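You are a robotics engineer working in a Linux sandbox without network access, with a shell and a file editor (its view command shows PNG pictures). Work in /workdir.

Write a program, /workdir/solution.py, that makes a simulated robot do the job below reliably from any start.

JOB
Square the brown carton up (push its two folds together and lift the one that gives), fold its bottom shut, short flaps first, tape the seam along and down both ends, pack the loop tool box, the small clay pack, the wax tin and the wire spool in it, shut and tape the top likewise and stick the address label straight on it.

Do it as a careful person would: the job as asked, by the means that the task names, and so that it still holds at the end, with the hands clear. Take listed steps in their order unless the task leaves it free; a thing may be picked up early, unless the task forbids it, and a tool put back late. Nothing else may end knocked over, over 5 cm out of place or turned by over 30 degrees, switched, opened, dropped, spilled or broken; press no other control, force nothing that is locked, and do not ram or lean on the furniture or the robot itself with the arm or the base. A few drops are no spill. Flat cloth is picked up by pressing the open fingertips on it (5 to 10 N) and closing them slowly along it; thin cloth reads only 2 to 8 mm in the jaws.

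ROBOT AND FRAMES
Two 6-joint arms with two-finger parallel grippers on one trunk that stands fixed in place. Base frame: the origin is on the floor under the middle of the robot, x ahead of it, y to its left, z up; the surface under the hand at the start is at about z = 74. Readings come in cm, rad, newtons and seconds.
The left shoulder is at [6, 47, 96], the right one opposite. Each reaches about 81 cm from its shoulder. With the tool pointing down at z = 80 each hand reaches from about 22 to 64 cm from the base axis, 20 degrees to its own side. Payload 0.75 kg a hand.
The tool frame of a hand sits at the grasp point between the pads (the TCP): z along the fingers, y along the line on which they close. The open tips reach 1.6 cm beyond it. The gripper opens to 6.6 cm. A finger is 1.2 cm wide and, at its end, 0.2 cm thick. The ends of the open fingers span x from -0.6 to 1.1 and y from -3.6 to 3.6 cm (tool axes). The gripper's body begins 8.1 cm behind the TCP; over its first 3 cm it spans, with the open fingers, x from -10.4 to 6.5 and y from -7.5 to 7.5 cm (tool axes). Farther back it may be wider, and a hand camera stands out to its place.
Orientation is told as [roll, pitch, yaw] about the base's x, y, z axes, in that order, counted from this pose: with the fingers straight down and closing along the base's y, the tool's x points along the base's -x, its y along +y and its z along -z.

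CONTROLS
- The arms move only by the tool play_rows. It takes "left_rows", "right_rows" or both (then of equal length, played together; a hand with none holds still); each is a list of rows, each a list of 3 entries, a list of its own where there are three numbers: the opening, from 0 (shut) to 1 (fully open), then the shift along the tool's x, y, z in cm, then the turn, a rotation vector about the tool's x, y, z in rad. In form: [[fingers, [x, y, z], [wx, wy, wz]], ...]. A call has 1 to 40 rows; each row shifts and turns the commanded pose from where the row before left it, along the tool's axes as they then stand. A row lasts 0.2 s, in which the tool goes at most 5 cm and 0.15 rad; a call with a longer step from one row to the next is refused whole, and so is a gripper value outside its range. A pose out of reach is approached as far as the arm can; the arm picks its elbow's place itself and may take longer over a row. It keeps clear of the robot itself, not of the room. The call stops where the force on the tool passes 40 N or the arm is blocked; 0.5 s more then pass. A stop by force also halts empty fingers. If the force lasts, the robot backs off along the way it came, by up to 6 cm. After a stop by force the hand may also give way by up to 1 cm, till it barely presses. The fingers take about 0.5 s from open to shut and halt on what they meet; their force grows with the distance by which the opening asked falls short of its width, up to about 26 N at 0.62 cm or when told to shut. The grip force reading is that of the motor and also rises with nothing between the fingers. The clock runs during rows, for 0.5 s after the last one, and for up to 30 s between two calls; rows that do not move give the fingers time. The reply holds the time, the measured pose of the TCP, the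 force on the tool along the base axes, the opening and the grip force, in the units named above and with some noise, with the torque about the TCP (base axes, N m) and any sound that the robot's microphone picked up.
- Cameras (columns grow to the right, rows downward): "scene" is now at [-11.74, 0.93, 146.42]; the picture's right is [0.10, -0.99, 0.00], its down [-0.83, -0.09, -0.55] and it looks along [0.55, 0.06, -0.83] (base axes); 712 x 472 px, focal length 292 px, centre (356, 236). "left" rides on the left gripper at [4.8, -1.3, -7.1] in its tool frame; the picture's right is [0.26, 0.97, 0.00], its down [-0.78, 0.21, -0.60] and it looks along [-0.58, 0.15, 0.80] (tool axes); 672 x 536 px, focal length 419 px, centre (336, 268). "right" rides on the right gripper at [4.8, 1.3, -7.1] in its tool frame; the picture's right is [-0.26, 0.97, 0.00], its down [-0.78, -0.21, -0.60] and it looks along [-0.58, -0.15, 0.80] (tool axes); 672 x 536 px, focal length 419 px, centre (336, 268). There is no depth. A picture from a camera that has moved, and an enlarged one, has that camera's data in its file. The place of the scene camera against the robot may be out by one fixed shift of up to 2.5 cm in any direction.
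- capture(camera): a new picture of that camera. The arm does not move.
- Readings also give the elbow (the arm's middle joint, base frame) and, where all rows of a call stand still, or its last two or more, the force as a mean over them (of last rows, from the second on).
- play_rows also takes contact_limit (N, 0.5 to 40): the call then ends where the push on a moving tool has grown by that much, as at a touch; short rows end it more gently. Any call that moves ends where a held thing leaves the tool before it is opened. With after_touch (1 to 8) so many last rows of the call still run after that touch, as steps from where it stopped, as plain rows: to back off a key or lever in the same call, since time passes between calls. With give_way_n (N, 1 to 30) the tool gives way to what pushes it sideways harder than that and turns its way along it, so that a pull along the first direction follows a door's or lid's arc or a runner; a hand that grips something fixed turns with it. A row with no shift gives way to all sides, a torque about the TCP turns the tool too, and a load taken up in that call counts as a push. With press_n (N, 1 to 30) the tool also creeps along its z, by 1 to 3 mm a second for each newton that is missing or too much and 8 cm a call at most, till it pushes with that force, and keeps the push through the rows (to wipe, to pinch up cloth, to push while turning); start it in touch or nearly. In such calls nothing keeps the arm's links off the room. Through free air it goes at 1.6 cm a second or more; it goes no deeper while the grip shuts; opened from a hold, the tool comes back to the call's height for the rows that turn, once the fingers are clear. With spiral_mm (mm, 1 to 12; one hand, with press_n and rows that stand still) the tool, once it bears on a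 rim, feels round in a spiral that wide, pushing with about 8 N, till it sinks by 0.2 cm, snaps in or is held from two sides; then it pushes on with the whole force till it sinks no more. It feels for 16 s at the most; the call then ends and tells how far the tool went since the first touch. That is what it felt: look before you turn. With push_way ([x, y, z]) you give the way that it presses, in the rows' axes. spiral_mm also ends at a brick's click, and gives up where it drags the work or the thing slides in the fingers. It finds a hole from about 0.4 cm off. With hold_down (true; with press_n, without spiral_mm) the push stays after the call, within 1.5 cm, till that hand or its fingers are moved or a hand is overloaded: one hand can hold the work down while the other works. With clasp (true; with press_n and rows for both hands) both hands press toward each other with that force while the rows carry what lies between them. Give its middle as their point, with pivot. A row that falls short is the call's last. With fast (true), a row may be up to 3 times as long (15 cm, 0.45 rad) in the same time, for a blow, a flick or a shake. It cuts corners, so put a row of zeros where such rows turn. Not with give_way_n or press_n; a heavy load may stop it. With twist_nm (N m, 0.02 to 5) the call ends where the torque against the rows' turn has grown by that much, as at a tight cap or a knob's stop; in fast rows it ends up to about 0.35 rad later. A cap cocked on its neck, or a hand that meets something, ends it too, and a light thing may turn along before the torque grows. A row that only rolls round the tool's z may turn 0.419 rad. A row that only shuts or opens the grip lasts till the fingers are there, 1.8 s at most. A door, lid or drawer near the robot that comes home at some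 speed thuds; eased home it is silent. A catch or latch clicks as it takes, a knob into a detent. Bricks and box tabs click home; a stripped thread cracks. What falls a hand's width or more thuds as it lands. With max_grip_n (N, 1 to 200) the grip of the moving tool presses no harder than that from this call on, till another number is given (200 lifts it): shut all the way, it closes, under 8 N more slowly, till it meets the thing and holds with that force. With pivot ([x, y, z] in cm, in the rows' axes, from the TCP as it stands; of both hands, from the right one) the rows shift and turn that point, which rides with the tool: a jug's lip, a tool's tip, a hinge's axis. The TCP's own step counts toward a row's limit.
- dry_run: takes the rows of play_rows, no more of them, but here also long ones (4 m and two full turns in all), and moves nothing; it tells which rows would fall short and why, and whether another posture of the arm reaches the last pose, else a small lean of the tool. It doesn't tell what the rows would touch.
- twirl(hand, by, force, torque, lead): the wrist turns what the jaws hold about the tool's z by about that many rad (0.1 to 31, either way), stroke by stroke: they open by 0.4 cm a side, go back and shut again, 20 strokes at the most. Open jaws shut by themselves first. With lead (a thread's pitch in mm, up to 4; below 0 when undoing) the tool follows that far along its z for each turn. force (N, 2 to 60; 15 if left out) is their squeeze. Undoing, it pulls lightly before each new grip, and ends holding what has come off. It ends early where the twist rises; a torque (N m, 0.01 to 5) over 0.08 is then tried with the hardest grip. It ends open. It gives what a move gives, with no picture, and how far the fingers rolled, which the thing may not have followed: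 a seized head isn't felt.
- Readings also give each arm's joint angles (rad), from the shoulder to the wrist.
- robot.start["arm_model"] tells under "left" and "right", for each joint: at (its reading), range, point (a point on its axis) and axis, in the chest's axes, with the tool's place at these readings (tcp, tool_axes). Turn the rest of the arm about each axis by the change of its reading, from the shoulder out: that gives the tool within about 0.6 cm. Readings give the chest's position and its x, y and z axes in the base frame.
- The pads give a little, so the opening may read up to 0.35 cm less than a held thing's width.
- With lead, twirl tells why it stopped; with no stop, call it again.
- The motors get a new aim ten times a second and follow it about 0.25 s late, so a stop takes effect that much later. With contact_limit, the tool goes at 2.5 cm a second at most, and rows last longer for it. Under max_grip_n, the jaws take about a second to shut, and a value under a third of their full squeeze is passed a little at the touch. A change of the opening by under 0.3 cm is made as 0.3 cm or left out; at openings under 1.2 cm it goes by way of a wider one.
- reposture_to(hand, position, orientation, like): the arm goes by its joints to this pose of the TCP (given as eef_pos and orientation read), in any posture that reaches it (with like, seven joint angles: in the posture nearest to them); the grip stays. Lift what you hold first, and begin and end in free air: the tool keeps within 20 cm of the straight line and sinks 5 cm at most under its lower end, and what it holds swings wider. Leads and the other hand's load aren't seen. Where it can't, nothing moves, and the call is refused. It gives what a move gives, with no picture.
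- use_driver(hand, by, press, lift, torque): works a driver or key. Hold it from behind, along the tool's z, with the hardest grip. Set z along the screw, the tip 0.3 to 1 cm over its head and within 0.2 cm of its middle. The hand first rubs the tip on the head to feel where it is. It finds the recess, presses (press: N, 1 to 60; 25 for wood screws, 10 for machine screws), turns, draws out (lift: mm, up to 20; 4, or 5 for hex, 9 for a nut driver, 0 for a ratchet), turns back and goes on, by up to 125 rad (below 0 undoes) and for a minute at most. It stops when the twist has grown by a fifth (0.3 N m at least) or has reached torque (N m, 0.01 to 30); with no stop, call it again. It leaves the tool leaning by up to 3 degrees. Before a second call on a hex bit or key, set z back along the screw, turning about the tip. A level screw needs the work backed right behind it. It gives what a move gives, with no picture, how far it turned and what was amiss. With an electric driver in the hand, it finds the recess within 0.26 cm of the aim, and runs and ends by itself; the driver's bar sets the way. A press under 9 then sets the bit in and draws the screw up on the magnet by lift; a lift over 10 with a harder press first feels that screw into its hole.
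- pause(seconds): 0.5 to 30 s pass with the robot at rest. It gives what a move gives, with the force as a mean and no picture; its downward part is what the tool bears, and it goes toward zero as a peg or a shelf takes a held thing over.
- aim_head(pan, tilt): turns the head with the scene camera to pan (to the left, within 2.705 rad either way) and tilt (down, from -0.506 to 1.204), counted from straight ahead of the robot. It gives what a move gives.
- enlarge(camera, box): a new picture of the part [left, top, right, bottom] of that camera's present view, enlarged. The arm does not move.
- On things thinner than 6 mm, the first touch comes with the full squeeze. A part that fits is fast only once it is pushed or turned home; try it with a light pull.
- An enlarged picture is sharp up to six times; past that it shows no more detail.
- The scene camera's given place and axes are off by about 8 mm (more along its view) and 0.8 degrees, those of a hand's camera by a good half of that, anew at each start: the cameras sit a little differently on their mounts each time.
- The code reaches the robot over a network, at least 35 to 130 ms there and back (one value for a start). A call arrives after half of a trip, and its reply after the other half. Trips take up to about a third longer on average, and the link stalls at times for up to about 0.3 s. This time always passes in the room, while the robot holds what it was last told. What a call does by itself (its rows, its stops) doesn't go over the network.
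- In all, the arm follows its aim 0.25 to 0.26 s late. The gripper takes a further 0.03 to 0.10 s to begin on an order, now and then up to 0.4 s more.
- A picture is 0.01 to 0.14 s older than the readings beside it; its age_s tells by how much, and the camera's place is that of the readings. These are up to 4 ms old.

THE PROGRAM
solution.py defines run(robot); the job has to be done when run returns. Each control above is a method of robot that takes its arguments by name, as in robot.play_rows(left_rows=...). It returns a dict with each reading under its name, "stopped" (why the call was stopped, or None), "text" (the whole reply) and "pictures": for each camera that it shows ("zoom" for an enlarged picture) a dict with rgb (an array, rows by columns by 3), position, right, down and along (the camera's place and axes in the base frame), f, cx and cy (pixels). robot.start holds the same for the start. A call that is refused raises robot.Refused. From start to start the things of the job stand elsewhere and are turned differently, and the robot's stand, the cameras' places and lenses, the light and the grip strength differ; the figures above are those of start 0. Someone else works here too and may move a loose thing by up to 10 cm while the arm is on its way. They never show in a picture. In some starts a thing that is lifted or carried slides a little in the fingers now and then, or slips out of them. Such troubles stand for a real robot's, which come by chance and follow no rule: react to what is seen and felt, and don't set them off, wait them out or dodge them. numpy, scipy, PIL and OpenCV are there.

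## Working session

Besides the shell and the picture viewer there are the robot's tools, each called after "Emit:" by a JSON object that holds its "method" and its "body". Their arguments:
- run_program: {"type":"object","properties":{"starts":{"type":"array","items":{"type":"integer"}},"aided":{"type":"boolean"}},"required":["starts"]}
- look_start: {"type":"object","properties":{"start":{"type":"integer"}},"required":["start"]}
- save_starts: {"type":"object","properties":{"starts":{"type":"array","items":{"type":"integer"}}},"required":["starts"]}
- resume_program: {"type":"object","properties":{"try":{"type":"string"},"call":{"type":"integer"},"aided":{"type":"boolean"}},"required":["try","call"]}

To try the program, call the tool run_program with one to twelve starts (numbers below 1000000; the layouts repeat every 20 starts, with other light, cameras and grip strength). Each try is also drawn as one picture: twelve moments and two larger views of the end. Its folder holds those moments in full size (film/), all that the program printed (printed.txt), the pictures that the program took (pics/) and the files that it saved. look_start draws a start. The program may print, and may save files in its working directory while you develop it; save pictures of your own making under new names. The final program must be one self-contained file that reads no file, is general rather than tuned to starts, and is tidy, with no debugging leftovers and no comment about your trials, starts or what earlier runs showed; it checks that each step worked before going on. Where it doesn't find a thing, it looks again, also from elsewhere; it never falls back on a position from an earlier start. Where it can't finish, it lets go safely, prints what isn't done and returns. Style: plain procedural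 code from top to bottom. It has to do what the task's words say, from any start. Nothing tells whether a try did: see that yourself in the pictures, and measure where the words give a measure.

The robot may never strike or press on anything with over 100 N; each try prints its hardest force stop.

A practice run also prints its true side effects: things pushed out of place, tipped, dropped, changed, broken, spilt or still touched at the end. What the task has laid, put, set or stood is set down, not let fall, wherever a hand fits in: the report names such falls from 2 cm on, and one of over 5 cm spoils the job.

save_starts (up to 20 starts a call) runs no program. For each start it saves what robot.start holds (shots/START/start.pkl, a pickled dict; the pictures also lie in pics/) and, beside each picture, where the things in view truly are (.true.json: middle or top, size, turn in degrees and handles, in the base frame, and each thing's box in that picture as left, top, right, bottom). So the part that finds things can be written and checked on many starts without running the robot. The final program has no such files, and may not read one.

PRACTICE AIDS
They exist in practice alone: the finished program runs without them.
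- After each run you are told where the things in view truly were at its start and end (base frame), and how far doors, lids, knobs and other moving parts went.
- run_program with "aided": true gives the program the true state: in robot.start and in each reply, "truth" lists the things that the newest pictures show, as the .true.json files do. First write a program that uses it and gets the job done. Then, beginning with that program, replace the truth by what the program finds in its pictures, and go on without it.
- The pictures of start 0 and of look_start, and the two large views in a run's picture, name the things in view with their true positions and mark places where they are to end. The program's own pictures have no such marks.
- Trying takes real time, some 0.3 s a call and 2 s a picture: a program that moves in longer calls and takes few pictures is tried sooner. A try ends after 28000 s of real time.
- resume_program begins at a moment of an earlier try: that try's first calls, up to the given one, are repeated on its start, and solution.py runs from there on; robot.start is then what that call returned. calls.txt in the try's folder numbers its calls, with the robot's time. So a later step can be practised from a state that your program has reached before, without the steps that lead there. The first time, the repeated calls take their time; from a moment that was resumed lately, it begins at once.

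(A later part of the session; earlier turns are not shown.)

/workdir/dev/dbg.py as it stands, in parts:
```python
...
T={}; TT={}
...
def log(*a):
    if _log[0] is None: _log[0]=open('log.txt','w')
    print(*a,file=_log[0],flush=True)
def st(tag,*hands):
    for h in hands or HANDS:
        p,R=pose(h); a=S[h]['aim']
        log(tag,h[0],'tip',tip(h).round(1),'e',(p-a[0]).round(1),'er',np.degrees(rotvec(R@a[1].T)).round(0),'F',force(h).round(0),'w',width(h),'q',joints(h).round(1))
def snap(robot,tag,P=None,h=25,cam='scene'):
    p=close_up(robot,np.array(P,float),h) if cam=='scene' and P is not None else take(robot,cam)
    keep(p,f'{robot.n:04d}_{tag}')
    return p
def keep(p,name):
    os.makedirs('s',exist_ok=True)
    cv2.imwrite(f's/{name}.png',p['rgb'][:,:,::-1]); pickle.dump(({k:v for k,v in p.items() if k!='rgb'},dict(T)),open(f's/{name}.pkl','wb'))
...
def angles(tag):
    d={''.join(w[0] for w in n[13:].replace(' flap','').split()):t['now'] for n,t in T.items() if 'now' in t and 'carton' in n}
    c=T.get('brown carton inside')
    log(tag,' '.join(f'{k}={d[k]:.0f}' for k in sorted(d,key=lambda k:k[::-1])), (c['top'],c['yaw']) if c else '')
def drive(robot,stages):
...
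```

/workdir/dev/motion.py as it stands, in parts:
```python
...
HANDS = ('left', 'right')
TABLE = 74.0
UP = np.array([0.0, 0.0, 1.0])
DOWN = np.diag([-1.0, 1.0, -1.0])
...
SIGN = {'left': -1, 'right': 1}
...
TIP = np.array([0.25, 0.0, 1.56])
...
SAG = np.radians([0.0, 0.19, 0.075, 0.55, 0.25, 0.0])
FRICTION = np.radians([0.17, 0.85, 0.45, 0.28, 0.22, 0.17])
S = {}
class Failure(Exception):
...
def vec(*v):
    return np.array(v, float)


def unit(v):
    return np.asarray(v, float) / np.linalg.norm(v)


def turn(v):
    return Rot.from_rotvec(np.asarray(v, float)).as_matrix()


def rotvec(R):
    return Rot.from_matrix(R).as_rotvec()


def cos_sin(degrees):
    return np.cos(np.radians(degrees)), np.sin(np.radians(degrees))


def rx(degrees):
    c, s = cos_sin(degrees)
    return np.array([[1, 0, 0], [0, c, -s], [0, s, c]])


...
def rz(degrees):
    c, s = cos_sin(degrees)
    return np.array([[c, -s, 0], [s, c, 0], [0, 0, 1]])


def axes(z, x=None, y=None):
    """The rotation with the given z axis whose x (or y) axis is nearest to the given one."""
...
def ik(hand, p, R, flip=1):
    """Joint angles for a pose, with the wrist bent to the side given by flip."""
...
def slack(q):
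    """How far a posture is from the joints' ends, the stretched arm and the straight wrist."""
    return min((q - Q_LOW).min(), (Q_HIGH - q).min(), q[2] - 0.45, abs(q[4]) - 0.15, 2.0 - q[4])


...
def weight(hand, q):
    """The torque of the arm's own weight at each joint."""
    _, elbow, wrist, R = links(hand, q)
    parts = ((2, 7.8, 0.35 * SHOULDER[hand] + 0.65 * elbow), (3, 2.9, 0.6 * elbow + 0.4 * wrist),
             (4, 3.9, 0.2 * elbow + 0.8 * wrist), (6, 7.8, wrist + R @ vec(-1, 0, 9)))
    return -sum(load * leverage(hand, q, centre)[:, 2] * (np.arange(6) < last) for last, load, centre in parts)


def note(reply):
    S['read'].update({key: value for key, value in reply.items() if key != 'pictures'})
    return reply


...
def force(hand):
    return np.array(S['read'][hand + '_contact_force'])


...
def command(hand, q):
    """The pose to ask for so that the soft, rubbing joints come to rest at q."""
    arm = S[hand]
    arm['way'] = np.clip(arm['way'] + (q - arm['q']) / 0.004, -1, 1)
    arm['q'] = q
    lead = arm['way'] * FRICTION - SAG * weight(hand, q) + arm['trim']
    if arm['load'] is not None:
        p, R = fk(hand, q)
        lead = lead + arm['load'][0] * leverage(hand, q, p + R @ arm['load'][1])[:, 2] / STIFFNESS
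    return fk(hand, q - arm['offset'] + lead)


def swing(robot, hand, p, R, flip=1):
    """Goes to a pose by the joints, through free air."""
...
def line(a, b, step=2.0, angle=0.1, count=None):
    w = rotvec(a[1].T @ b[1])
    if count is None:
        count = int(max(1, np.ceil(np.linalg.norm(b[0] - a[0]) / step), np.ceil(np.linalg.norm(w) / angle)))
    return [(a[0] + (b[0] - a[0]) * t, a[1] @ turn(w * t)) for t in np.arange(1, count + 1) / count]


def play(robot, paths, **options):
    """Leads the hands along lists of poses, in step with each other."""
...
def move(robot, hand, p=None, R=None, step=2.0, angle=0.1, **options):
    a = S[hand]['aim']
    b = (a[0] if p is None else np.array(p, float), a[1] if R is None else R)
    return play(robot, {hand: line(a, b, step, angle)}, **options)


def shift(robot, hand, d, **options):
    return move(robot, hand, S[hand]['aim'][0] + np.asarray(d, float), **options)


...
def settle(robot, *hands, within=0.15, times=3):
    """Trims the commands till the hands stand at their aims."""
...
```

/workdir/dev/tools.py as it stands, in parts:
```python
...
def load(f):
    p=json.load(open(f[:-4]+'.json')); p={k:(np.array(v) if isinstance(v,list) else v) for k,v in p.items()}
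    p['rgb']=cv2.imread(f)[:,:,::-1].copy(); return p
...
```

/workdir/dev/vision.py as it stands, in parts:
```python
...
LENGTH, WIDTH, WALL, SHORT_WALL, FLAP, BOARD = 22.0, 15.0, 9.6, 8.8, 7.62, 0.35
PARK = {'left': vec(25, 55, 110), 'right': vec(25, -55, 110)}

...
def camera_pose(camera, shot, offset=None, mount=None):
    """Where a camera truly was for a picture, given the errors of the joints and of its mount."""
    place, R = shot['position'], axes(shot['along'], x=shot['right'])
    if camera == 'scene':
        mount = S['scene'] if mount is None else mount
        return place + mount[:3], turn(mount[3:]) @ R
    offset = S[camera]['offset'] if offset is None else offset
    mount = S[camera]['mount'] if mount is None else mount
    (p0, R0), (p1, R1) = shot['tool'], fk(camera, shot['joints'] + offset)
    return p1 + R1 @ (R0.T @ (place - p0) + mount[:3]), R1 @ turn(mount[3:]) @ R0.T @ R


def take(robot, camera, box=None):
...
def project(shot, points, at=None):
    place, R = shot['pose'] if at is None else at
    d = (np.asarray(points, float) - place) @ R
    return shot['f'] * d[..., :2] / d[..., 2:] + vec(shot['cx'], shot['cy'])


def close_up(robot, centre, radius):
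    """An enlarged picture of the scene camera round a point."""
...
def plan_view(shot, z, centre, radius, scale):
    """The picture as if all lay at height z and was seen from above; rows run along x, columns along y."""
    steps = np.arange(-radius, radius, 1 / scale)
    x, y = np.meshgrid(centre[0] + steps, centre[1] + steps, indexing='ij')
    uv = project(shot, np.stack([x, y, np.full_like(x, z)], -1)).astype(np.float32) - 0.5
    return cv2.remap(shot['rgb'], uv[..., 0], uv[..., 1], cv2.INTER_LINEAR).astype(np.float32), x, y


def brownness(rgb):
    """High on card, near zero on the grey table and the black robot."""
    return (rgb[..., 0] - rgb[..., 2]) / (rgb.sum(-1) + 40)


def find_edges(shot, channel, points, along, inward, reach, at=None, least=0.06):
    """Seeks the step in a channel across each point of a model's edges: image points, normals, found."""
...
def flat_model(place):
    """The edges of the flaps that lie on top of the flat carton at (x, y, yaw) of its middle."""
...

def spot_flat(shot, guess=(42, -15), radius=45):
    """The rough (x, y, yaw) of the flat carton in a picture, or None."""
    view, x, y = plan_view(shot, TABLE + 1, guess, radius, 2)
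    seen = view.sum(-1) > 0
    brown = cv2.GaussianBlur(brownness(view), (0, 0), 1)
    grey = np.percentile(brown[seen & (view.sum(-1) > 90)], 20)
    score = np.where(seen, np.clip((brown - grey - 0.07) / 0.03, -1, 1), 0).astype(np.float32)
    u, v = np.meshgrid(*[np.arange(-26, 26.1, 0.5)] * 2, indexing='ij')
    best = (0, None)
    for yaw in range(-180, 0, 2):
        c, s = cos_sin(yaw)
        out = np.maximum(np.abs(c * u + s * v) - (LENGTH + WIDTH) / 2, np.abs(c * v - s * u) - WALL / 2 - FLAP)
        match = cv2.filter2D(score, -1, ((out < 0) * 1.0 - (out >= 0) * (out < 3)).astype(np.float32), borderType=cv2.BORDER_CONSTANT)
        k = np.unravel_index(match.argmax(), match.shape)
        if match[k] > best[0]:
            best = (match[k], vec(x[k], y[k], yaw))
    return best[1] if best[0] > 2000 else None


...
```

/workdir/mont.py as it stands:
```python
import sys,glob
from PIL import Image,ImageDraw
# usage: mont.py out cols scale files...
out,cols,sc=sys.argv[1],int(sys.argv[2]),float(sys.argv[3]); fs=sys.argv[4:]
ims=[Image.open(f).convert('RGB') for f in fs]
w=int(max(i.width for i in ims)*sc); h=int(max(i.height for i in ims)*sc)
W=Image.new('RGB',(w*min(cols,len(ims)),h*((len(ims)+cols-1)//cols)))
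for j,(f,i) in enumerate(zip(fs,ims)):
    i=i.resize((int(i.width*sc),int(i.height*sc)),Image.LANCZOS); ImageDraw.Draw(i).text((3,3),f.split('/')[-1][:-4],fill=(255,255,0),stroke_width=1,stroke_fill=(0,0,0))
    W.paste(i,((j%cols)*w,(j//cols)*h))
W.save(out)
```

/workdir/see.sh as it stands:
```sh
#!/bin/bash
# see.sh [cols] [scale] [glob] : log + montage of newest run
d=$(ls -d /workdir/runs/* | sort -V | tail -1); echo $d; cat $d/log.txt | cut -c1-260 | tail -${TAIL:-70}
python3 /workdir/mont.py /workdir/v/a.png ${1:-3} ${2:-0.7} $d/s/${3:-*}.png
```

```bash
cd /workdir && python3 - <<'EOF'
s=open('dev/vision.py').read()
i=s.index('def spot_flat'); 
s=s[:i]+'''def spot_flat(shot, guess=(42, -15, -90), radius=45, turns=90):
    """The rough (x, y, yaw) of the flat carton in a picture, or None."""
    view, x, y = plan_view(shot, TABLE + 1, guess, radius, 2)
    seen = view.sum(-1) > 60
    if seen.sum() < 3000:
        return None
    brown = cv2.GaussianBlur(brownness(view), (0, 0), 1)
    score = (seen * np.clip((brown - np.percentile(brown[seen], 15) - 0.08) / 0.03, -1, 1)).astype(np.float32)
    u, v = np.meshgrid(*[np.arange(-26, 26.1, 0.5)] * 2, indexing='ij')
    best = (0, None)
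    for yaw in guess[2] + np.arange(-turns, turns, 2):
        c, s = cos_sin(yaw)
        out = np.maximum(np.abs(c * u + s * v) - (LENGTH + WIDTH) / 2, np.abs(c * v - s * u) - WALL / 2 - FLAP)
        shape = ((out < 0) * 1.0 - (out >= 0) * (out < 3)).astype(np.float32)
        match = cv2.filter2D(score, -1, shape, borderType=cv2.BORDER_CONSTANT)
        k = np.unravel_index(match.argmax(), match.shape)
        if match[k] > best[0]:
            best = (match[k], vec(x[k], y[k], yaw))
    return best[1] if best[0] > 2000 else None


def redness(shot):
    return (shot['rgb'][..., 0].astype(np.float32) - shot['rgb'][..., 2]) / 300


def flat_sighting(shot, rough):
    """Matches the flat carton's edges in a picture from a camera whose place is only roughly known."""
    rough = spot_flat(shot, rough, 32, 14)
    if rough is None:
        return None
    model, (place, R), x = flat_model(rough), shot['pose'], np.zeros(6)
    for reach in (16, 10, 6, 4, 3, 3):
        uv, normal, found = find_edges(shot, redness(shot), *model, reach, (place + x[:3], turn(x[3:] / 30) @ R))

        def misfit(x):
            return ((project(shot, model[0], (place + x[:3], turn(x[3:] / 30) @ R)) - uv) * normal).sum(1)
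        x = least_squares(lambda x: np.r_[misfit(x)[found], x * (1 if reach > 8 else 0.1)], x, loss='cauchy', f_scale=max(0.3, reach / 8)).x
    found &= np.abs(misfit(x)) < 1
    return (uv, normal, found) if found.sum() > 60 else None


def viewpoints(hand, centre, count):
    """Reachable poses from which a hand's camera sees a point, with the wrist in many postures."""
    dice, pool = np.random.default_rng(0), []
    for _ in range(1500):
        sight = unit([dice.uniform(-0.6, 0.8), dice.uniform(-0.3, 1.2) * SIGN[hand], -1])
        R = axes(sight, x=[0.3, 1, 0.1]) @ rz(dice.uniform(0, 360)) @ rx(-9) @ FACING[hand].T
        p = centre - sight * dice.uniform(32, 42) - R @ LENS[hand]
        q = ik(hand, p, R)
        if p[2] > TABLE + 20 and 22 < p[0] < 52 and slack(q) > 0.15 and q[4] < 1.7 and abs(q[3]) < 1.6 and abs(q[5]) < 2.5:
            pool.append((q, p, R))
    chosen = pool[:1]
    while len(chosen) < count:
        chosen.append(max(pool, key=lambda a: min(np.linalg.norm((a[0] - b[0]) * vec(2, 2, 1, 1, 2, 1)) for b in chosen)))
    return [(p, R) for _, p, R in sorted(chosen, key=lambda a: a[0][5])]


def gather_views(robot, rough):
    centre = vec(rough[0], rough[1], TABLE + 1)
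    views = [('scene', close_up(robot, centre, 21))]
    for hand in HANDS:
        for p, R in viewpoints(hand, centre, 9):
            try:
                swing(robot, hand, p, R)
            except robot.Refused:
                continue
            note(robot.pause(seconds=0.5))
            views.append((hand, take(robot, hand)))
        swing(robot, hand, PARK[hand], DOWN)
    return views


def fit_errors(views, rough):
    """The errors of the joints and cameras, and the flat carton's place, that best explain the views."""
    def unpack(y):
        errors = {'scene': dict(mount=np.r_[1.5 * y[24:27], np.radians(0.6) * y[27:30]])}
        for hand, z in zip(HANDS, (y[:12], y[12:24])):
            errors[hand] = dict(offset=np.radians([0.25, 0.25, 0.25, 3, 3, 3]) * z[:6],
                                mount=np.r_[FACING[hand] @ (vec(0.3, 0.3, 0.8) * z[6:9]), np.radians(0.3) * z[9:]])
        return errors, rough + vec(3, 3, 5) * y[30:]

    def distances(y):
        errors, place = unpack(y)
        points = flat_model(place)[0]
        return [((project(shot, points, camera_pose(camera, shot, **errors[camera])) - seen[0]) * seen[1]).sum(1)[seen[2]]
                if seen else np.zeros(0) for (camera, shot), seen in zip(views, sightings)]

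    def misfit(y, scale):
        d = np.concatenate(distances(y))
        return np.r_[y, np.sign(d) * scale * np.sqrt(np.log1p((d / scale) ** 2)) / 5]

    sightings, y = [flat_sighting(shot, rough) for _, shot in views], np.zeros(33)
    for scale in (40, 8, 3):
        y = least_squares(misfit, y, args=(scale,), ftol=1e-4).x
    for reach in (8, 4):
        errors, place = unpack(y)
        sightings = [find_edges(shot, redness(shot), *flat_model(place), reach, camera_pose(camera, shot, **errors[camera]))
                     for camera, shot in views]
        y = least_squares(misfit, y, args=(reach / 3,), ftol=1e-4).x
    matched = [camera for (camera, _), d in zip(views, distances(y)) if (np.abs(d) < 2.5).sum() > 50]
    S['fit'] = [np.median(np.abs(d)).round(1) if len(d) else None for d in distances(y)]
    return (*unpack(y), 'scene' in matched and min(matched.count(hand) for hand in HANDS) >= 5)


def calibrate(robot):
    """Finds the errors of both arms and all three cameras from views of the flat carton; gives its place."""
    S['scene'] = dict(mount=np.zeros(6))
    for hand in HANDS:
        swing(robot, hand, PARK[hand], DOWN)
    note(robot.aim_head(pan=-0.05, tilt=0.85))
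    for _ in range(3):
        S['overview'] = take(robot, 'scene')
        rough = spot_flat(S['overview'])
        if rough is None:
            continue
        errors, place, good = fit_errors(gather_views(robot, rough), rough)
        if good:
            for camera in errors:
                S[camera].update(errors[camera])
            S['overview']['pose'] = camera_pose('scene', S['overview'])
            for hand in HANDS:
                swing(robot, hand, PARK[hand], DOWN)
            return place
    raise Failure('the flat carton was not found')
'''
s=s.replace("mount = S['scene'] if mount is None else mount\n        return","return").replace("""    if camera == 'scene':
        return""","""    mount = S[camera]['mount'] if mount is None else mount
    if camera == 'scene':
        return""").replace("""    offset = S[camera]['offset'] if offset is None else offset
    mount = S[camera]['mount'] if mount is None else mount
""","""    offset = S[camera]['offset'] if offset is None else offset
""")
s=s.replace("PARK = {","""LENS = {'left': vec(4.8, -1.3, -7.1), 'right': vec(4.8, 1.3, -7.1)}
FACING = {'left': axes([-0.58, 0.15, 0.8], x=[0.26, 0.97, 0]), 'right': axes([-0.58, -0.15, 0.8], x=[-0.26, 0.97, 0])}
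PARK = {""")
open('dev/vision.py','w').write(s)
EOF
cat > /tmp/a.py <<'EOF'
import sys; sys.path.insert(0,'/workdir/dev')
from dbg import *
import glob,time
for d in sorted(glob.glob('runs/015_*')):
    views,rough,fr,T0,T1=pickle.load(open(d+'/views.pkl','rb')); t=time.time()
    c=T0['brown carton inside']; a=np.radians(c['yaw']); e=vec(np.cos(a),np.sin(a),0); n=np.cross(UP,e); C=np.array(c['top'])+4.2*n+7.5*e
    E,pl,good=fit_errors([v[:2] for v in views],rough)
    print(d,good,pl,C[:2],c['yaw'],np.array(S['fit'],float),round(time.time()-t))
    for h in HANDS: print('  ',np.degrees(E[h]['offset']),FACING[h].T@E[h]['mount'][:3],np.degrees(E[h]['mount'][3:]))
    print('  ',E['scene']['mount'][:3],np.degrees(E['scene']['mount'][3:]))
EOF
python3 /tmp/a.py
```

```text
runs/015_start0 True [  47.25   -9.69 -109.03] [ 47.38 -10.08] -110.0 [0.2 0.4 0.7 0.5 0.6 0.6 0.6 0.5 0.8 0.4 0.5 0.7 0.4 0.4 0.1 0.4 0.4] 2
   [ 0.67  0.3  -0.48 -2.9   2.08 -0.55] [-0.02  0.04  0.9 ] [ 0.02 -0.03  0.01]
   [-0.07 -0.06 -0.04  1.5   0.67  5.91] [-0.23 -0.27 -0.7 ] [ 0.16 -0.08  0.08]
   [-0.65 -0.06 -0.54] [-0.22  0.11 -0.02]
runs/015_start16 True [  49.2   -19.36 -141.67] [ 49.21 -18.88] -141.0 [0.1 0.2 0.3 0.5 0.3 0.2 0.4 0.4 1.1 0.4 1.5 1.3 0.3 0.7 0.5 0.6 0.8] 2
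   [-0.07 -0.02  0.    1.27 -1.1   1.16] [ 0.59 -0.38 -0.29] [-0.27  0.21 -0.06]
   [ 0.28  0.27 -0.05 -2.83  0.99  2.63] [ 0.14 -0.16  0.87] [0.13 0.02 0.02]
   [ 0.43 -1.73 -0.21] [-0.23 -0.02 -0.49]
runs/015_start6 True [ 45.28 -18.4  -79.97] [ 44.34 -18.06] -80.0 [0.2 0.4 0.4 0.9 0.3 0.6 0.7 0.3 0.3 1.2 1.  1.4 0.6 0.4 0.3 0.3 3. ] 2
   [-1.11 -0.28 -0.32  1.5   0.55 -0.33] [ 0.29 -0.39 -0.62] [-0.    0.33 -0.02]
   [ 0.92  0.12  0.21 -3.54 -3.33  2.21] [0.13 0.16 0.25] [-0.1  -0.2   0.01]
   [ 2.32 -0.14 -0.72] [ 0.29 -0.12  0.08]
```

```bash
cd /workdir && cat > /tmp/a.py <<'EOF'
import sys; sys.path.insert(0,'/workdir/dev')
from dbg import *
import glob,time
sets={}
for d in sorted(glob.glob('runs/015_*')):
    views,rough,fr,T0,T1=pickle.load(open(d+'/views.pkl','rb')); t=time.time()
    c=T0['brown carton inside']; a=np.radians(c['yaw']); e=vec(np.cos(a),np.sin(a),0); n=np.cross(UP,e); C=np.array(c['top'])+4.2*n+7.5*e
    E,pl,good=fit_errors([v[:2] for v in views],rough); data=[]
    for cam,shot,_ in views[1:]:
        p0,R=camera_pose(cam,shot,**E[cam]); x=np.zeros(6); M=flat_model(pl)
        for reach in (8,4,3,3):
            uv,nn,f=find_edges(shot,redness(shot),*M,reach,(p0+x[:3],turn(x[3:]/30)@R))
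            s=least_squares(lambda x:((project(shot,M[0],(p0+x[:3],turn(x[3:]/30)@R))-uv)*nn).sum(1)[f],x,loss='cauchy',f_scale=.3); x=s.x
        Q=rz(c['yaw']-pl[2]); cp=vec(C[0],C[1],0)+Q@(p0+x[:3]-vec(pl[0],pl[1],0))
        if (np.abs(s.fun)<.6).sum()>65: data.append((cam,shot['joints'],shot['tool'],None,(shot['position'],axes(shot['along'],x=shot['right'])),(cp,Q@turn(x[3:]/30)@R),99))
    sets[d]=data
for d in ('runs/014_start3','runs/014_start23'): sets[d]=[x for x in pickle.load(open(d+'/poses.pkl','rb')) if x[6]>66]
pickle.dump(sets,open('v/sets.pkl','wb'))
EOF
python3 /tmp/a.py; cat > /tmp/b.py <<'EOF'
import sys; sys.path.insert(0,'/workdir/dev')
from dbg import *
sets=pickle.load(open('v/sets.pkl','rb'))
def fit(D,hand,mode):
    def res(x):
        r=[]
        for d in D:
            q=d[1]; p0,R0=d[2]; g=weight(hand,q)
            p1,R1=fk(hand,q+np.radians(x[:6]+x[18:24]*np.tanh(g/.03)+x[24:30]*g)); c0,C0=d[4]; c,C=d[5]
            cm=p1+R1@(R0.T@(c0-p0)+FACING[hand]@x[6:9])+x[12:15]; Cm=R1@turn(np.radians(x[9:12]))@R0.T@C0
            ct=vec(45,-20,75)+rz(x[15])@(c-vec(45,-20,75)); Ct=rz(x[15])@C
            r.append(np.r_[(cm+Cm[:,2]*33)-(ct+Ct[:,2]*33),np.degrees(rotvec(Cm@Ct.T))*.3])
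        return np.array(r)
    o=lambda k,v:v if k in mode else 1e-4
    sig=np.r_[[o('j',2) if 'j' in mode else .1]*3,[3]*3,.3,.3,.8,[.4]*3,[o('b',2) if 'b' in mode else .1]*3,.3,1,1,[1e-4]*3,[o('s',.5)]*3,[1e-4]*3,[o('g',1)]*3]
    x=least_squares(lambda x:np.r_[res(x*sig).ravel()/.05,x],np.zeros(30),loss='soft_l1',f_scale=2).x*sig; r=res(x)
    print(' ',hand[0],mode.ljust(4),len(D),'rms %.3f'%np.sqrt((r**2).mean()),x[:6],'base',x[12:15],x[21:24] if 's' in mode else '',x[27:30] if 'g' in mode else '')
for k,data in sets.items():
    print(k)
    for h in HANDS:
        for m in ('j','b','jbsg'): fit([d for d in data if d[0]==h],h,m)
EOF
python3 /tmp/b.py
```

```text
runs/015_start0
  l j    6 rms 0.052 [ 0.95  0.59 -0.84 -2.98  2.14 -0.39] base [ 0.1  -0.1   0.04]  
  l b    6 rms 0.060 [ 0.07  0.03 -0.29 -2.87  2.17 -0.48] base [-0.66 -0.91 -0.22]  
  l jbsg 6 rms 0.032 [ 1.67  0.   -0.22 -2.93  2.19 -0.33] base [ 1.15  0.12 -0.02] [0.03 0.11 0.06] [0.59 0.34 0.07]
  r j    8 rms 0.041 [-0.53 -0.14  0.08  1.56  0.7   6.32] base [-0.02 -0.   -0.07]  
  r b    8 rms 0.042 [-0.05 -0.08  0.01  1.55  0.74  6.35] base [ 0.21 -0.33 -0.1 ]  
  r jbsg 8 rms 0.039 [-0.61 -0.22  0.13  1.56  0.73  6.31] base [-0.    0.09 -0.14] [ 0.03  0.09 -0.01] [-0.02 -0.21  0.01]
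runs/015_start16
  l j    8 rms 0.045 [-0.28  0.11  0.08  1.28 -1.06  1.  ] base [-0.07  0.05  0.1 ]  
  l b    8 rms 0.044 [-0.05  0.14  0.05  1.27 -1.09  1.02] base [0.14 0.28 0.17]  
  l jbsg 8 rms 0.035 [-0.74  0.32 -0.1   1.25 -1.09  1.02] base [-0.7  -0.2   0.22] [-0.11  0.13  0.06] [ 0.18 -0.55  0.05]
  r j    7 rms 0.079 [ 0.83 -0.25  0.12 -2.87  1.07  2.81] base [ 0.28  0.06 -0.22]  
  r b    7 rms 0.076 [ 0.06 -0.16  0.05 -2.87  1.23  2.78] base [ 0.07  0.72 -0.43]  
  r jbsg 7 rms 0.044 [ 1.21 -0.36  0.32 -2.86  1.09  2.8 ] base [ 0.69 -0.04 -0.07] [ 0.63 -0.08 -0.16] [-0.85  0.72  0.04]
runs/015_start6
  l j    8 rms 0.077 [-0.63 -0.28 -0.04  1.57  0.68  0.01] base [-0.08  0.2  -0.06]  
  l b    8 rms 0.076 [-0.04 -0.15 -0.15  1.56  0.65  0.05] base [0.56 0.68 0.05]  
  l jbsg 8 rms 0.075 [-0.47 -0.38  0.01  1.58  0.66  0.05] base [ 0.09  0.36 -0.05] [ 0.05  0.02 -0.  ] [0.08 0.14 0.02]
  r j    7 rms 0.072 [ 1.65 -0.03  0.17 -3.62 -3.23  2.94] base [-0.74 -0.15 -0.06]  
  r b    7 rms 0.064 [ 0.07  0.03  0.03 -3.63 -3.22  2.92] base [-1.65  0.86  0.04]  
  r jbsg 7 rms 0.048 [ 1.54  0.07  0.09 -3.62 -3.21  2.93] base [-0.9  -0.14  0.23] [-0.08 -0.18  0.04] [0.85 0.85 0.04]
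runs/014_start3
  l j    20 rms 0.079 [ 0.28  0.42  0.36 -3.21  1.95 -1.72] base [ 0.22 -0.49  0.19]  
  l b    20 rms 0.078 [ 0.06  0.35  0.43 -3.22  1.98 -1.72] base [ 0.01 -0.71  0.13]  
  l jbsg 20 rms 0.077 [ 0.89  0.46  0.39 -3.24  1.93 -1.71] base [ 0.96 -0.11  0.25] [ 0.11 -0.07 -0.03] [-0.33  0.24  0.01]
  r j    21 rms 0.037 [ 0.03 -0.03  0.22 -0.28 -0.3   2.02] base [-0.06  0.   -0.09]  
  r b    21 rms 0.037 [-0.03  0.01  0.15 -0.28 -0.27  2.02] base [-0.11  0.03 -0.09]  
  r jbsg 21 rms 0.037 [-0.3  -0.04  0.22 -0.27 -0.28  2.01] base [-0.21  0.23 -0.09] [0.02 0.   0.02] [-0.01  0.02  0.14]
runs/014_start23
  l j    21 rms 0.072 [ 0.35  0.52  0.42 -3.24  1.94 -1.64] base [ 0.23 -0.64  0.17]  
  l b    21 rms 0.072 [ 0.06  0.4   0.53 -3.25  1.98 -1.63] base [-0.06 -0.92  0.07]  
  l jbsg 21 rms 0.070 [ 0.93  0.39  0.59 -3.26  1.97 -1.62] base [ 0.97 -0.35  0.13] [ 0.1   0.03 -0.04] [-0.15 -0.16  0.22]
  r j    21 rms 0.035 [ 0.19 -0.05  0.22 -0.23 -0.33  2.08] base [-0.11 -0.02 -0.06]  
  r b    21 rms 0.035 [-0.01  0.01  0.15 -0.23 -0.3   2.07] base [-0.24  0.11 -0.06]  
  r jbsg 21 rms 0.032 [-0.15 -0.06  0.22 -0.23 -0.32  2.06] base [-0.27  0.22 -0.09] [-0.07  0.03  0.09] [ 0.13 -0.16 -0.09]
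```

```bash
cd /workdir && sed -i 's/np.radians(\[0.25, 0.25, 0.25, 3, 3, 3\])/np.radians([0.7, 0.4, 0.4, 3, 3, 3])/' dev/vision.py && sed -i 's/FRICTION = .*/FRICTION = np.radians([0.17, 0.9, 0.48, 0.28, 0.24, 0.2])/' dev/motion.py && cat > solution.py <<'EOF'
import sys; sys.path.insert(0,'/workdir/dev')
from dbg import *
def at(t,R): return np.asarray(t,float)-R@TIP
def flat_place(robot,guess):
    shot=close_up(robot,vec(guess[0],guess[1],75),23); keep(shot,f'{robot.n:04d}_flat'); x=spot_flat(shot,guess,40,40)
    for reach in (12,6,3):
        uv,nn,f=find_edges(shot,redness(shot),*flat_model(x),reach)
        x=least_squares(lambda x:((project(shot,flat_model(x)[0])-uv)*nn).sum(1)[f],x,loss='cauchy',f_scale=1).x
    return x
def calib(robot):
    S['flat']=calibrate(robot); log(S['flat'],S['fit'])
def drag(robot):
    f=S['flat']; R=axes([0,.2,-1],x=[-1,0,0]); P=vec(f[0],f[1]-2,75.2)
    swing(robot,'right',at(P+[0,0,12],R),R); move(robot,'right',at(P+[0,0,2],R)); st('pre','right'); settle(robot,'right'); st('pre','right')
    for z in (1,.5,0,-.5,-1):
        move(robot,'right',at(P+[0,0,z],R)); st(f'z{z}','right')
    shift(robot,'right',[-8,5,0],step=1); st('dragged','right')
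    shift(robot,'right',[0,0,12]); swing(robot,'right',PARK['right'],DOWN)
    S['flat']=flat_place(robot,f); log(S['flat']); angles('')
def run(robot): drive(robot,[calib,drag])
EOF
```

```text
(no output)
```

Emit:
{"method": "run_program", "body": {"starts": [6], "aided": true}}

```text
start 6: the program ran to its end; ended at 101 s after 77 calls; force stops 0; side effects: none; picture: runs/016_start6/film.png
truly, at the start (base frame, cm): brown carton middle [43.0, -10.7, 74.2], turned -80.0 degrees; loop tool box middle [42.2, 18.3, 75.2], turned 100.0 degrees; brown carton inside top [38.9, -11.4, 81.8], turned -80.0 degrees; small clay pack middle [31.9, 14.1, 75.6], turned -54.0 degrees; wax tin middle [39.5, 36.2, 75.3], turned -137.0 degrees; wire spool middle [30.4, 30.6, 75.7], turned 36.0 degrees; address label middle [55.0, 20.1, 81.5], turned -83.0 degrees; brown carton left bottom flap middle [34.3, -8.7, 74.8], turned to 0.0 degrees (shut 90.0, open 0.0); lid middle [41.0, 47.5, 84.6], turned -90.0 degrees; brown carton front bottom flap middle [34.5, -12.2, 74.2], turned to 0.0 degrees (shut 90.0, open 0.0); brown carton left wall middle [42.4, -7.2, 74.8], turned to 2.0 degrees (shut 90.0, open 0.0); brown carton left top flap middle [50.5, -5.8, 74.8], turned to 0.0 degrees (shut 90.0, open 0.0); brown carton front top flap middle [51.5, -9.2, 74.2], turned to 0.0 degrees (shut 90.0, open 0.0); shellac tub middle [41.0, 47.5, 79.4], turned -90.0 degrees; brown carton back bottom flap middle [37.1, -27.0, 75.1], turned to 0.0 degrees (shut 90.0, open 0.0); brown carton back wall middle [45.6, -25.5, 75.1], turned to 178.0 degrees (shut 90.0, open 0.0)
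truly, at the end (base frame, cm): brown carton middle [36.2, -5.5, 74.2], turned -82.0 degrees; loop tool box middle [42.2, 18.3, 75.2], turned 100.0 degrees; brown carton inside top [32.0, -6.1, 81.9], turned -82.0 degrees; small clay pack middle [31.9, 14.1, 75.6], turned -54.0 degrees; wax tin middle [39.5, 36.2, 75.3], turned -137.0 degrees; wire spool middle [30.4, 30.6, 75.7], turned 36.0 degrees; address label middle [55.0, 20.1, 81.5], turned -83.0 degrees; lid middle [41.0, 47.5, 84.6], turned -90.0 degrees; lid middle [41.0, -67.0, 84.6], turned -90.0 degrees; shellac tub middle [41.0, 47.5, 79.4], turned -90.0 degrees; clay slip tub middle [41.0, -67.0, 79.4], turned -90.0 degrees; red tape gun middle [43.4, -43.3, 76.9], turned 5.0 degrees
truly, parts that move: brown carton left bottom flap turns from 90 (shut) to 0 (open) degrees: 0 at the start, 0 to 0 on the way, 0 at the end; brown carton front bottom flap turns from 90 (shut) to 0 (open) degrees: 0 at the start, 0 to 0 on the way, -0 at the end; brown carton left wall turns from 90 (shut) to 0 (open) degrees: 2 at the start, 2 to 2 on the way, 2 at the end; brown carton left top flap turns from 90 (shut) to 0 (open) degrees: 0 at the start, 0 to 0 on the way, 0 at the end; brown carton front top flap turns from 90 (shut) to 0 (open) degrees: 0 at the start, 0 to 0 on the way, -0 at the end; brown carton back bottom flap turns from 90 (shut) to 0 (open) degrees: 0 at the start, 0 to 0 on the way, 0 at the end; brown carton back wall turns from 90 (shut) to 0 (open) degrees: 178 at the start, 178 to 178 on the way, 178 at the end; brown carton back top flap turns from 90 (shut) to 0 (open) degrees: 0 at the start, 0 to 0 on the way, 0 at the end
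```

```bash
cd /workdir && ./see.sh 2 0.7
```

```text
/workdir/runs/016_start6
[ 45.34 -17.83 -79.38] [np.float64(0.2), np.float64(0.2), np.float64(0.1), np.float64(0.4), np.float64(0.3), np.float64(0.3), np.float64(0.3), np.float64(0.4), np.float64(0.2), np.float64(0.4), np.float64(0.9), np.float64(0.4), np.float64(0.7), np.float64(0.5)
== done calib call 63 t 83.8
pre r tip [ 45.3 -19.7  77.5] e [-0.1  0.1  0.3] er [ 0. -0.  0.] F [1. 1. 2.] w 6.6 q [0.5 0.6 1.6 0.2 0.8 0.4]
pre r tip [ 45.2 -19.9  77. ] e [-0.2 -0.  -0.2] er [-0.  0. -0.] F [ 8.  3. -2.] w 6.6 q [0.5 0.6 1.6 0.2 0.8 0.4]
z1 r tip [ 45.3 -19.7  76.7] e [-0.   0.1  0.5] er [ 0. -0. -0.] F [2. 0. 2.] w 6.6 q [0.5 0.6 1.6 0.2 0.8 0.4]
z0.5 r tip [ 45.3 -19.7  76.2] e [-0.   0.1  0.5] er [ 0. -0. -0.] F [ 2. -0.  2.] w 6.6 q [0.5 0.6 1.6 0.2 0.8 0.4]
z0 r tip [ 45.3 -19.7  75.9] e [-0.   0.1  0.8] er [ 0. -0. -0.] F [ 1. -0.  6.] w 6.6 q [0.5 0.6 1.6 0.2 0.8 0.4]
z-0.5 r tip [ 45.4 -19.7  76. ] e [0.1 0.2 1.3] er [ 0. -1. -0.] F [-2. -4. 17.] w 6.6 q [0.5 0.6 1.6 0.2 0.8 0.4]
z-1 r tip [ 45.5 -19.6  76. ] e [0.1 0.2 1.8] er [ 0. -1. -0.] F [-6. -6. 24.] w 6.6 q [0.5 0.6 1.6 0.2 0.8 0.4]
dragged r tip [ 38.8 -14.4  76.1] e [1.4 0.4 1.9] er [ 2. -2. -0.] F [ 9. -1. 11.] w 6.6 q [0.7 0.6 1.8 0.2 0.6 0.5]
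[ 38.26 -12.72 -81.03]
  ([32.0, -6.1, 81.9], -82.0)
== done drag call 77 t 101.0
```

```bash
cd /workdir && python3 - <<'EOF'
s=open('dev/motion.py').read()
s=s.replace("FRICTION = np.radians([0.17, 0.9, 0.48, 0.28, 0.24, 0.2])","FRICTION = np.radians([0.17, 0.35, 0.25, 0.26, 0.22, 0.18])\nLOAD_FRICTION = np.radians([0.0, 0.085, 0.06, 0.0, 0.0, 0.0])")
s=s.replace("    lead = arm['way'] * FRICTION - SAG * weight(hand, q) + arm['trim']","    torque = weight(hand, q)\n    lead = arm['way'] * (FRICTION + LOAD_FRICTION * np.abs(torque)) - SAG * torque + arm['trim']")
open('dev/motion.py','w').write(s)
s=open('solution.py').read()
s=s.replace("def run(robot): drive(robot,[calib,drag])",'''def lean(d,a,x): return axes(np.sin(np.radians(a))*np.asarray(d)-np.cos(np.radians(a))*UP,x=x)
def sq1(robot):
    f=S['flat']; Q=rz(f[2]); e=Q[:,0]; C=vec(f[0],f[1],TABLE); L=C-18.5*e; H=C+3.5*e
    RL=lean(e,28,e); RR=lean(-e,22,e); S.update(C=C,e=e,L=L,H=H,RL=RL,RR=RR)
    for h,P,R in (('left',L-1.2*e,RL),('right',C+20*e,RR)):
        log(h,ik(h,at(P,R),R)); S[h]['grip']=.75
        swing(robot,h,at(P+12*UP,R),R); move(robot,h,at(P+1.5*UP,R)); settle(robot,h); move(robot,h,at(P-.2*UP,R)); st('down',h)
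    snap(robot,'ready',C,25)
def sq2(robot):
    C,e,L,H,RL,RR=[S[k] for k in 'C e L H RL RR'.split()]
    play(robot,{'left':line(S['left']['aim'],(at(L+1*e+.1*UP,RL),RL),count=5),'right':line(S['right']['aim'],(at(H+13*e+.1*UP,RR),RR),count=5)}); st('push')
    for a0,a1 in ((0,15),(15,40),(40,65),(65,90),(90,100)):
        play(robot,{'right':[(at(H+13*(np.cos(a)*e+np.sin(a)*UP),RR),RR) for a in np.radians(np.linspace(a0,a1,6)[1:])]})
        st(a1); snap(robot,f'a{a1}',C+5*UP,22); angles(a1)
    shift(robot,'right',8*e+3*UP); note(robot.pause(seconds=1)); snap(robot,f'rel',C+5*UP,22); angles('rel')
def run(robot): drive(robot,[calib,drag,sq1,sq2])''')
open('solution.py','w').write(s)
EOF
echo "016_start6 drag" > resume.txt
```

```text
(no output)
```

Emit:
{"method": "resume_program", "body": {"try": "016_start6", "call": 77, "aided": true}}

```text
start 6: the program ran to its end; ended at 128 s after 24 calls; force stops 3, the hardest at 40 N; side effects: none; picture: runs/017_start6/film.png
truly, at the start (base frame, cm): brown carton middle [43.0, -10.7, 74.2], turned -80.0 degrees; loop tool box middle [42.2, 18.3, 75.2], turned 100.0 degrees; brown carton inside top [38.9, -11.4, 81.8], turned -80.0 degrees; small clay pack middle [31.9, 14.1, 75.6], turned -54.0 degrees; wax tin middle [39.5, 36.2, 75.3], turned -137.0 degrees; wire spool middle [30.4, 30.6, 75.7], turned 36.0 degrees; address label middle [55.0, 20.1, 81.5], turned -83.0 degrees; brown carton left bottom flap middle [34.3, -8.7, 74.8], turned to 0.0 degrees (shut 90.0, open 0.0); lid middle [41.0, 47.5, 84.6], turned -90.0 degrees; brown carton front bottom flap middle [34.5, -12.2, 74.2], turned to 0.0 degrees (shut 90.0, open 0.0); brown carton left wall middle [42.4, -7.2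, 74.8], turned to 2.0 degrees (shut 90.0, open 0.0); brown carton left top flap middle [50.5, -5.8, 74.8], turned to 0.0 degrees (shut 90.0, open 0.0); brown carton front top flap middle [51.5, -9.2, 74.2], turned to 0.0 degrees (shut 90.0, open 0.0); shellac tub middle [41.0, 47.5, 79.4], turned -90.0 degrees; brown carton back bottom flap middle [37.1, -27.0, 75.1], turned to 0.0 degrees (shut 90.0, open 0.0); brown carton back wall middle [45.6, -25.5, 75.1], turned to 178.0 degrees (shut 90.0, open 0.0)
truly, at the end (base frame, cm): brown carton middle [39.9, -4.0, 74.2], turned -81.0 degrees; loop tool box middle [42.2, 18.3, 75.2], turned 100.0 degrees; brown carton inside top [35.8, -4.6, 81.8], turned -81.0 degrees; small clay pack middle [32.3, 15.7, 75.6], turned -47.0 degrees; wax tin middle [39.5, 36.2, 75.3], turned -137.0 degrees; wire spool middle [30.4, 30.6, 75.7], turned 36.0 degrees; address label middle [55.0, 20.1, 81.5], turned -83.0 degrees; brown carton left wall middle [39.4, -0.5, 74.8], turned to 2.0 degrees (shut 90.0, open 0.0); brown carton left bottom flap middle [31.2, -1.8, 74.8], turned to 0.2 degrees (shut 90.0, open 0.0); brown carton left top flap middle [47.5, 0.8, 74.8], turned to 0.2 degrees (shut 90.0, open 0.0); brown carton front bottom flap middle [31.4, -5.4, 74.2], turned to 0.2 degrees (shut 90.0, open 0.0); brown carton front top flap middle [48.4, -2.6, 74.2], turned to 0.2 degrees (shut 90.0, open 0.0); red tape gun middle [43.4, -43.3, 76.9], turned 5.0 degrees; brown carton right wall middle [42.9, -22.2, 74.4], turned to 2.0 degrees (shut 90.0, open 0.0); label feeder middle [57.6, 20.4, 77.7], turned -83.0 degrees; brown carton right top flap middle [51.0, -20.9, 74.4], turned to -0.0 degrees (shut 90.0, open 0.0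)
truly, parts that move: brown carton left bottom flap turns from 90 (shut) to 0 (open) degrees: 0 at the start, 0 to 0.2 on the way, 0.2 at the end; brown carton front bottom flap turns from 90 (shut) to 0 (open) degrees: 0 at the start, 0 to 0.2 on the way, 0.2 at the end; brown carton left wall turns from 90 (shut) to 0 (open) degrees: 2 at the start, 2 to 2.2 on the way, 2 at the end; brown carton left top flap turns from 90 (shut) to 0 (open) degrees: 0 at the start, 0 to 0.2 on the way, 0.2 at the end; brown carton front top flap turns from 90 (shut) to 0 (open) degrees: 0 at the start, 0 to 0.2 on the way, 0.2 at the end; brown carton back bottom flap turns from 90 (shut) to 0 (open) degrees: 0 at the start, 0 to 0 on the way, 0 at the end; brown carton back wall turns from 90 (shut) to 0 (open) degrees: 178 at the start, 177.8 to 178 on the way, 178 at the end; brown carton back top flap turns from 90 (shut) to 0 (open) degrees: 0 at the start, 0 to 0.4 on the way, 0.4 at the end
```

```bash
cd /workdir && ./see.sh 3 0.7
```

```text
/workdir/runs/017_start6
left [0.83 0.63 1.86 0.85 0.35 1.79]
down l tip [35.3  6.6 74.4] e [ 0.1 -0.1  0.5] er [-0.  0.  0.] F [-8. 13. 17.] w 4.91 q [0.8 0.6 1.9 0.9 0.4 1.8]
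right [ 0.18  0.53  2.01  0.63  0.69 -2.05]
down r tip [ 41.8 -32.3  74.4] e [0.4 0.2 0.6] er [ 1. -1. -0.] F [-4. -2.  7.] w 5.03 q [ 0.2  0.5  2.   0.7  0.7 -2.1]
== done sq1 call 87 t 114.2
  [88] STOP stopped in row 5 (left hand): the force on the tool passed its limit at 40 N (the readings are from after the stop); the commanded pose is now the mea
push l tip [36.7  6.  74.4] e [0. 0. 0.] er [0. 0. 0.] F [2. 1. 6.] w 5.0 q [0.8 0.7 1.8 0.7 0.4 1.9]
push r tip [ 41.9 -31.9  74.3] e [0. 0. 0.] er [0. 0. 0.] F [0. 0. 2.] w 5.03 q [ 0.2  0.5  2.   0.6  0.7 -2. ]
15 l tip [37.2  6.6 74.4] e [0.4 0.6 0. ] er [ 0. -0.  0.] F [-1. 12. 10.] w 5.0 q [0.8 0.6 1.8 0.7 0.4 1.9]
15 r tip [ 42.  -31.1  77.6] e [ 1.2 -2.5  0.2] er [-1. -2. -1.] F [  1. -24.  -3.] w 5.0 q [ 0.2  0.4  2.   0.6  0.7 -1.9]
15 bb=0 fb=0 lb=0 bt=0 ft=0 lt=0 bw=178 lw=2 ([32.3, -5.3, 82.9], -82.0)
40 l tip [37.2  6.7 74.4] e [ 0.5  0.7 -0. ] er [0. 0. 1.] F [-2. 13.  9.] w 5.0 q [0.8 0.6 1.8 0.7 0.4 1.9]
40 r tip [ 42.4 -30.3  82.7] e [ 2.  -4.3  0.4] er [-2. -3. -1.] F [  2. -30.   2.] w 5.02 q [ 0.3  0.3  2.   0.5  0.8 -1.8]
40 bb=0 fb=0 lb=0 bt=0 ft=0 lt=0 bw=178 lw=2 ([32.3, -4.1, 84.3], -81.0)
  [93] STOP stopped in row 5 (right hand): the arm was blocked (hand on something outside); the commanded pose is now the measured one
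65 l tip [37.2  6.7 74.4] e [0.5 0.7 0. ] er [0. 0. 1.] F [ 0.  0. -0.] w 5.0 q [0.8 0.6 1.8 0.7 0.4 1.9]
65 r tip [ 43.1 -29.9  85. ] e [0. 0. 0.] er [0. 0. 0.] F [3. 0. 0.] w 5.0 q [ 0.3  0.3  1.9  0.4  0.9 -1.7]
65 bb=0 fb=0 lb=0 bt=0 ft=0 lt=0 bw=178 lw=2 ([32.4, -3.7, 84.7], -80.0)
  [95] STOP stopped in row 4 (right hand): the force on the tool passed its limit at 40 N (the readings are from after the stop); the commanded pose is now the me
90 l tip [37.6  7.3 74.4] e [ 0.8  1.3 -0. ] er [0. 1. 2.] F [ 2.  0. -0.] w 5.0 q [0.8 0.6 1.8 0.7 0.4 1.9]
90 r tip [ 43.7 -29.   85.8] e [0. 0. 0.] er [0. 0. 0.] F [3. 0. 1.] w 5.0 q [ 0.3  0.3  1.9  0.4  0.9 -1.6]
90 bb=0 fb=0 lb=0 bt=0 ft=0 lt=0 bw=178 lw=2 ([32.9, -2.9, 84.9], -80.0)
  [97] STOP stopped in row 4 (right hand): the force on the tool passed its limit at 40 N (the readings are from after the stop); the commanded pose is now the me
100 l tip [38.5  8.3 74.4] e [1.8 2.3 0.1] er [1. 0. 2.] F [-0. -1.  1.] w 5.0 q [0.8 0.6 1.8 0.7 0.4 1.9]
100 r tip [ 45.4 -27.7  87. ] e [0. 0. 0.] er [0. 0. 0.] F [ 5.  2. -1.] w 5.0 q [ 0.3  0.3  1.8  0.4  0.9 -1.5]
100 bb=0 fb=0 lb=0 rb=0 bt=0 ft=0 lt=0 bw=178 lw=2 ([35.2, -1.3, 85.2], -81.0)
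rel fb=0 lb=0 bt=0 ft=0 lt=0 bw=178 lw=2 ([35.8, -4.6, 81.8], -81.0)
== done sq2 call 101 t 127.7
```

View /workdir/v/a.png

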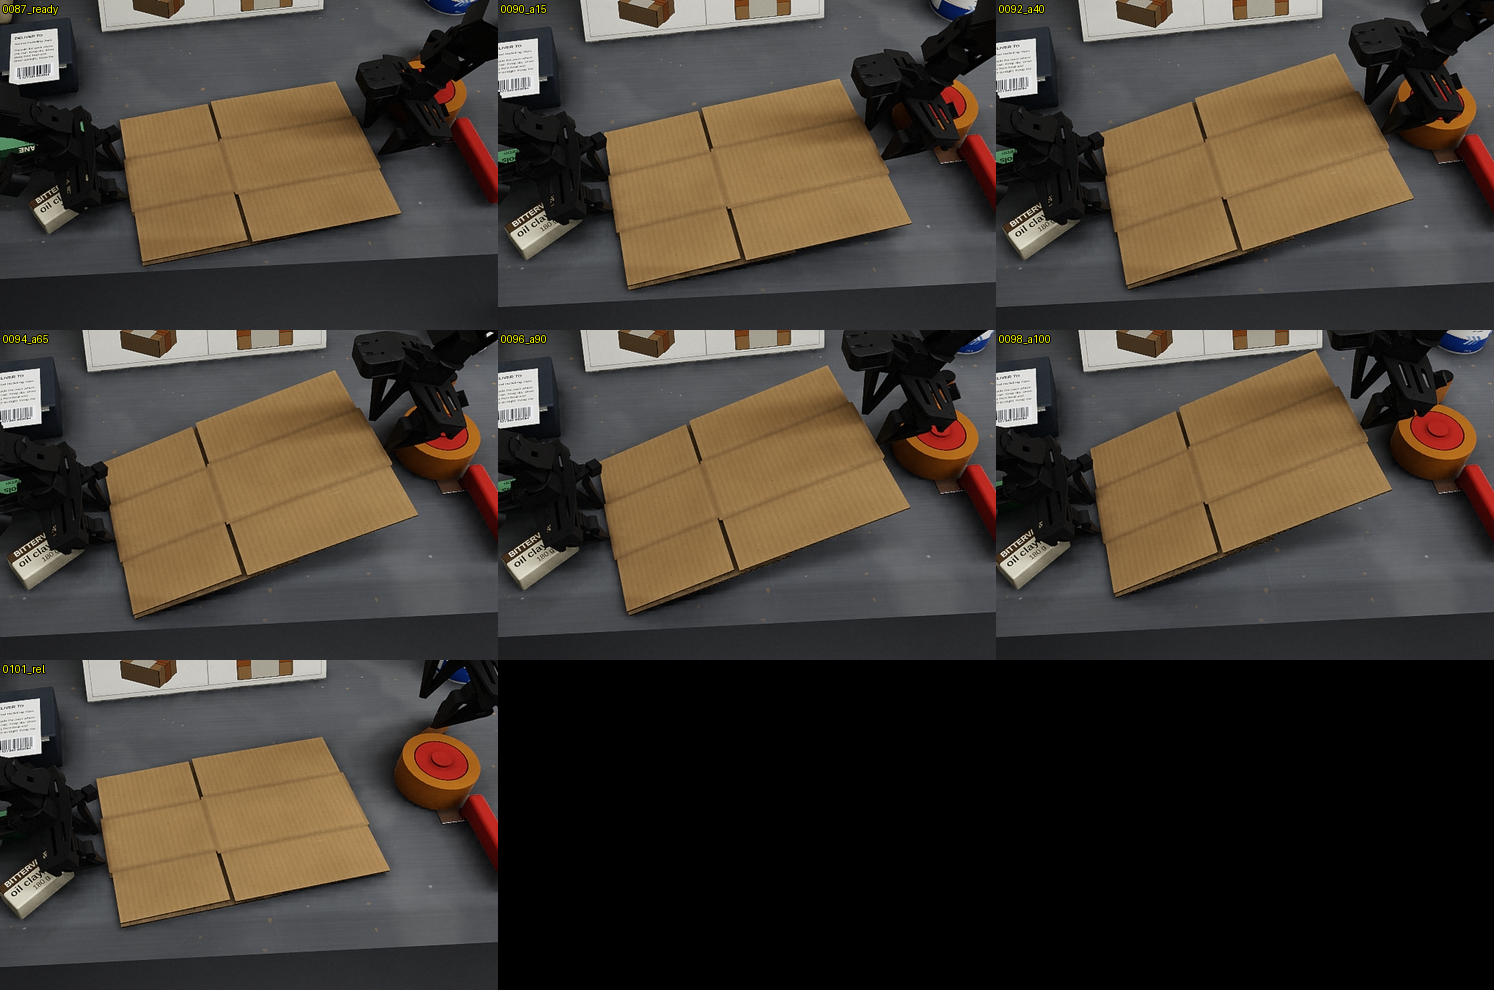

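```bash
cd /workdir && python3 - <<'EOF'
s=open('solution.py').read()
s=s[:s.index('def sq1')]+'''def sq1(robot):
  for tl,tr,mode in ((0,0,'x'),(10,10,'x'),(10,0,'x'),(0,0,'y'),(15,15,'y')):
    f=S['flat']; Q=rz(f[2]); e=Q[:,0]; n=Q[:,1]; C=vec(f[0],f[1],TABLE); L=C-18.5*e; H=C+3.5*e
    RL=lean(e,tl,e if mode=='x' else -n); RR=lean(-e,tr,e if mode=='x' else -n); log('--',tl,tr,mode)
    for h,P,R in (('left',L-1.3*e,RL),('right',C+20*e,RR)):
        S[h]['grip']=.75 if mode=='x' else 0
        swing(robot,h,at(P+10*UP,R),R); move(robot,h,at(P+1.5*UP,R)); settle(robot,h); move(robot,h,at(P-.2*UP,R)); move(robot,h,at(P+.15*UP,R))
    for k,(d,z) in enumerate(((-3.6,0),(-1,.3),(-.7,.5),(-.3,1),(0,1.5))):
        r=shift(robot,'right',d*e+z*UP,step=.5); snap(robot,'p',C,18) if k==3 else take(robot,'scene'); log(k,tip('left'),tip('right'),force('left').round(0),force('right').round(0),[t['now'] for n,t in T.items() if 'wall' in n])
        if r['stopped']: break
    shift(robot,'right',-3*UP*(k/4)); shift(robot,'right',5*e+1*UP); shift(robot,'right',10*UP); shift(robot,'left',-e+10*UP)
    S['flat']=flat_place(robot,f); log(S['flat']); angles('')
def run(robot): drive(robot,[calib,drag,sq1])
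'''
open('solution.py','w').write(s)
EOF
```

```text
(no output)
```

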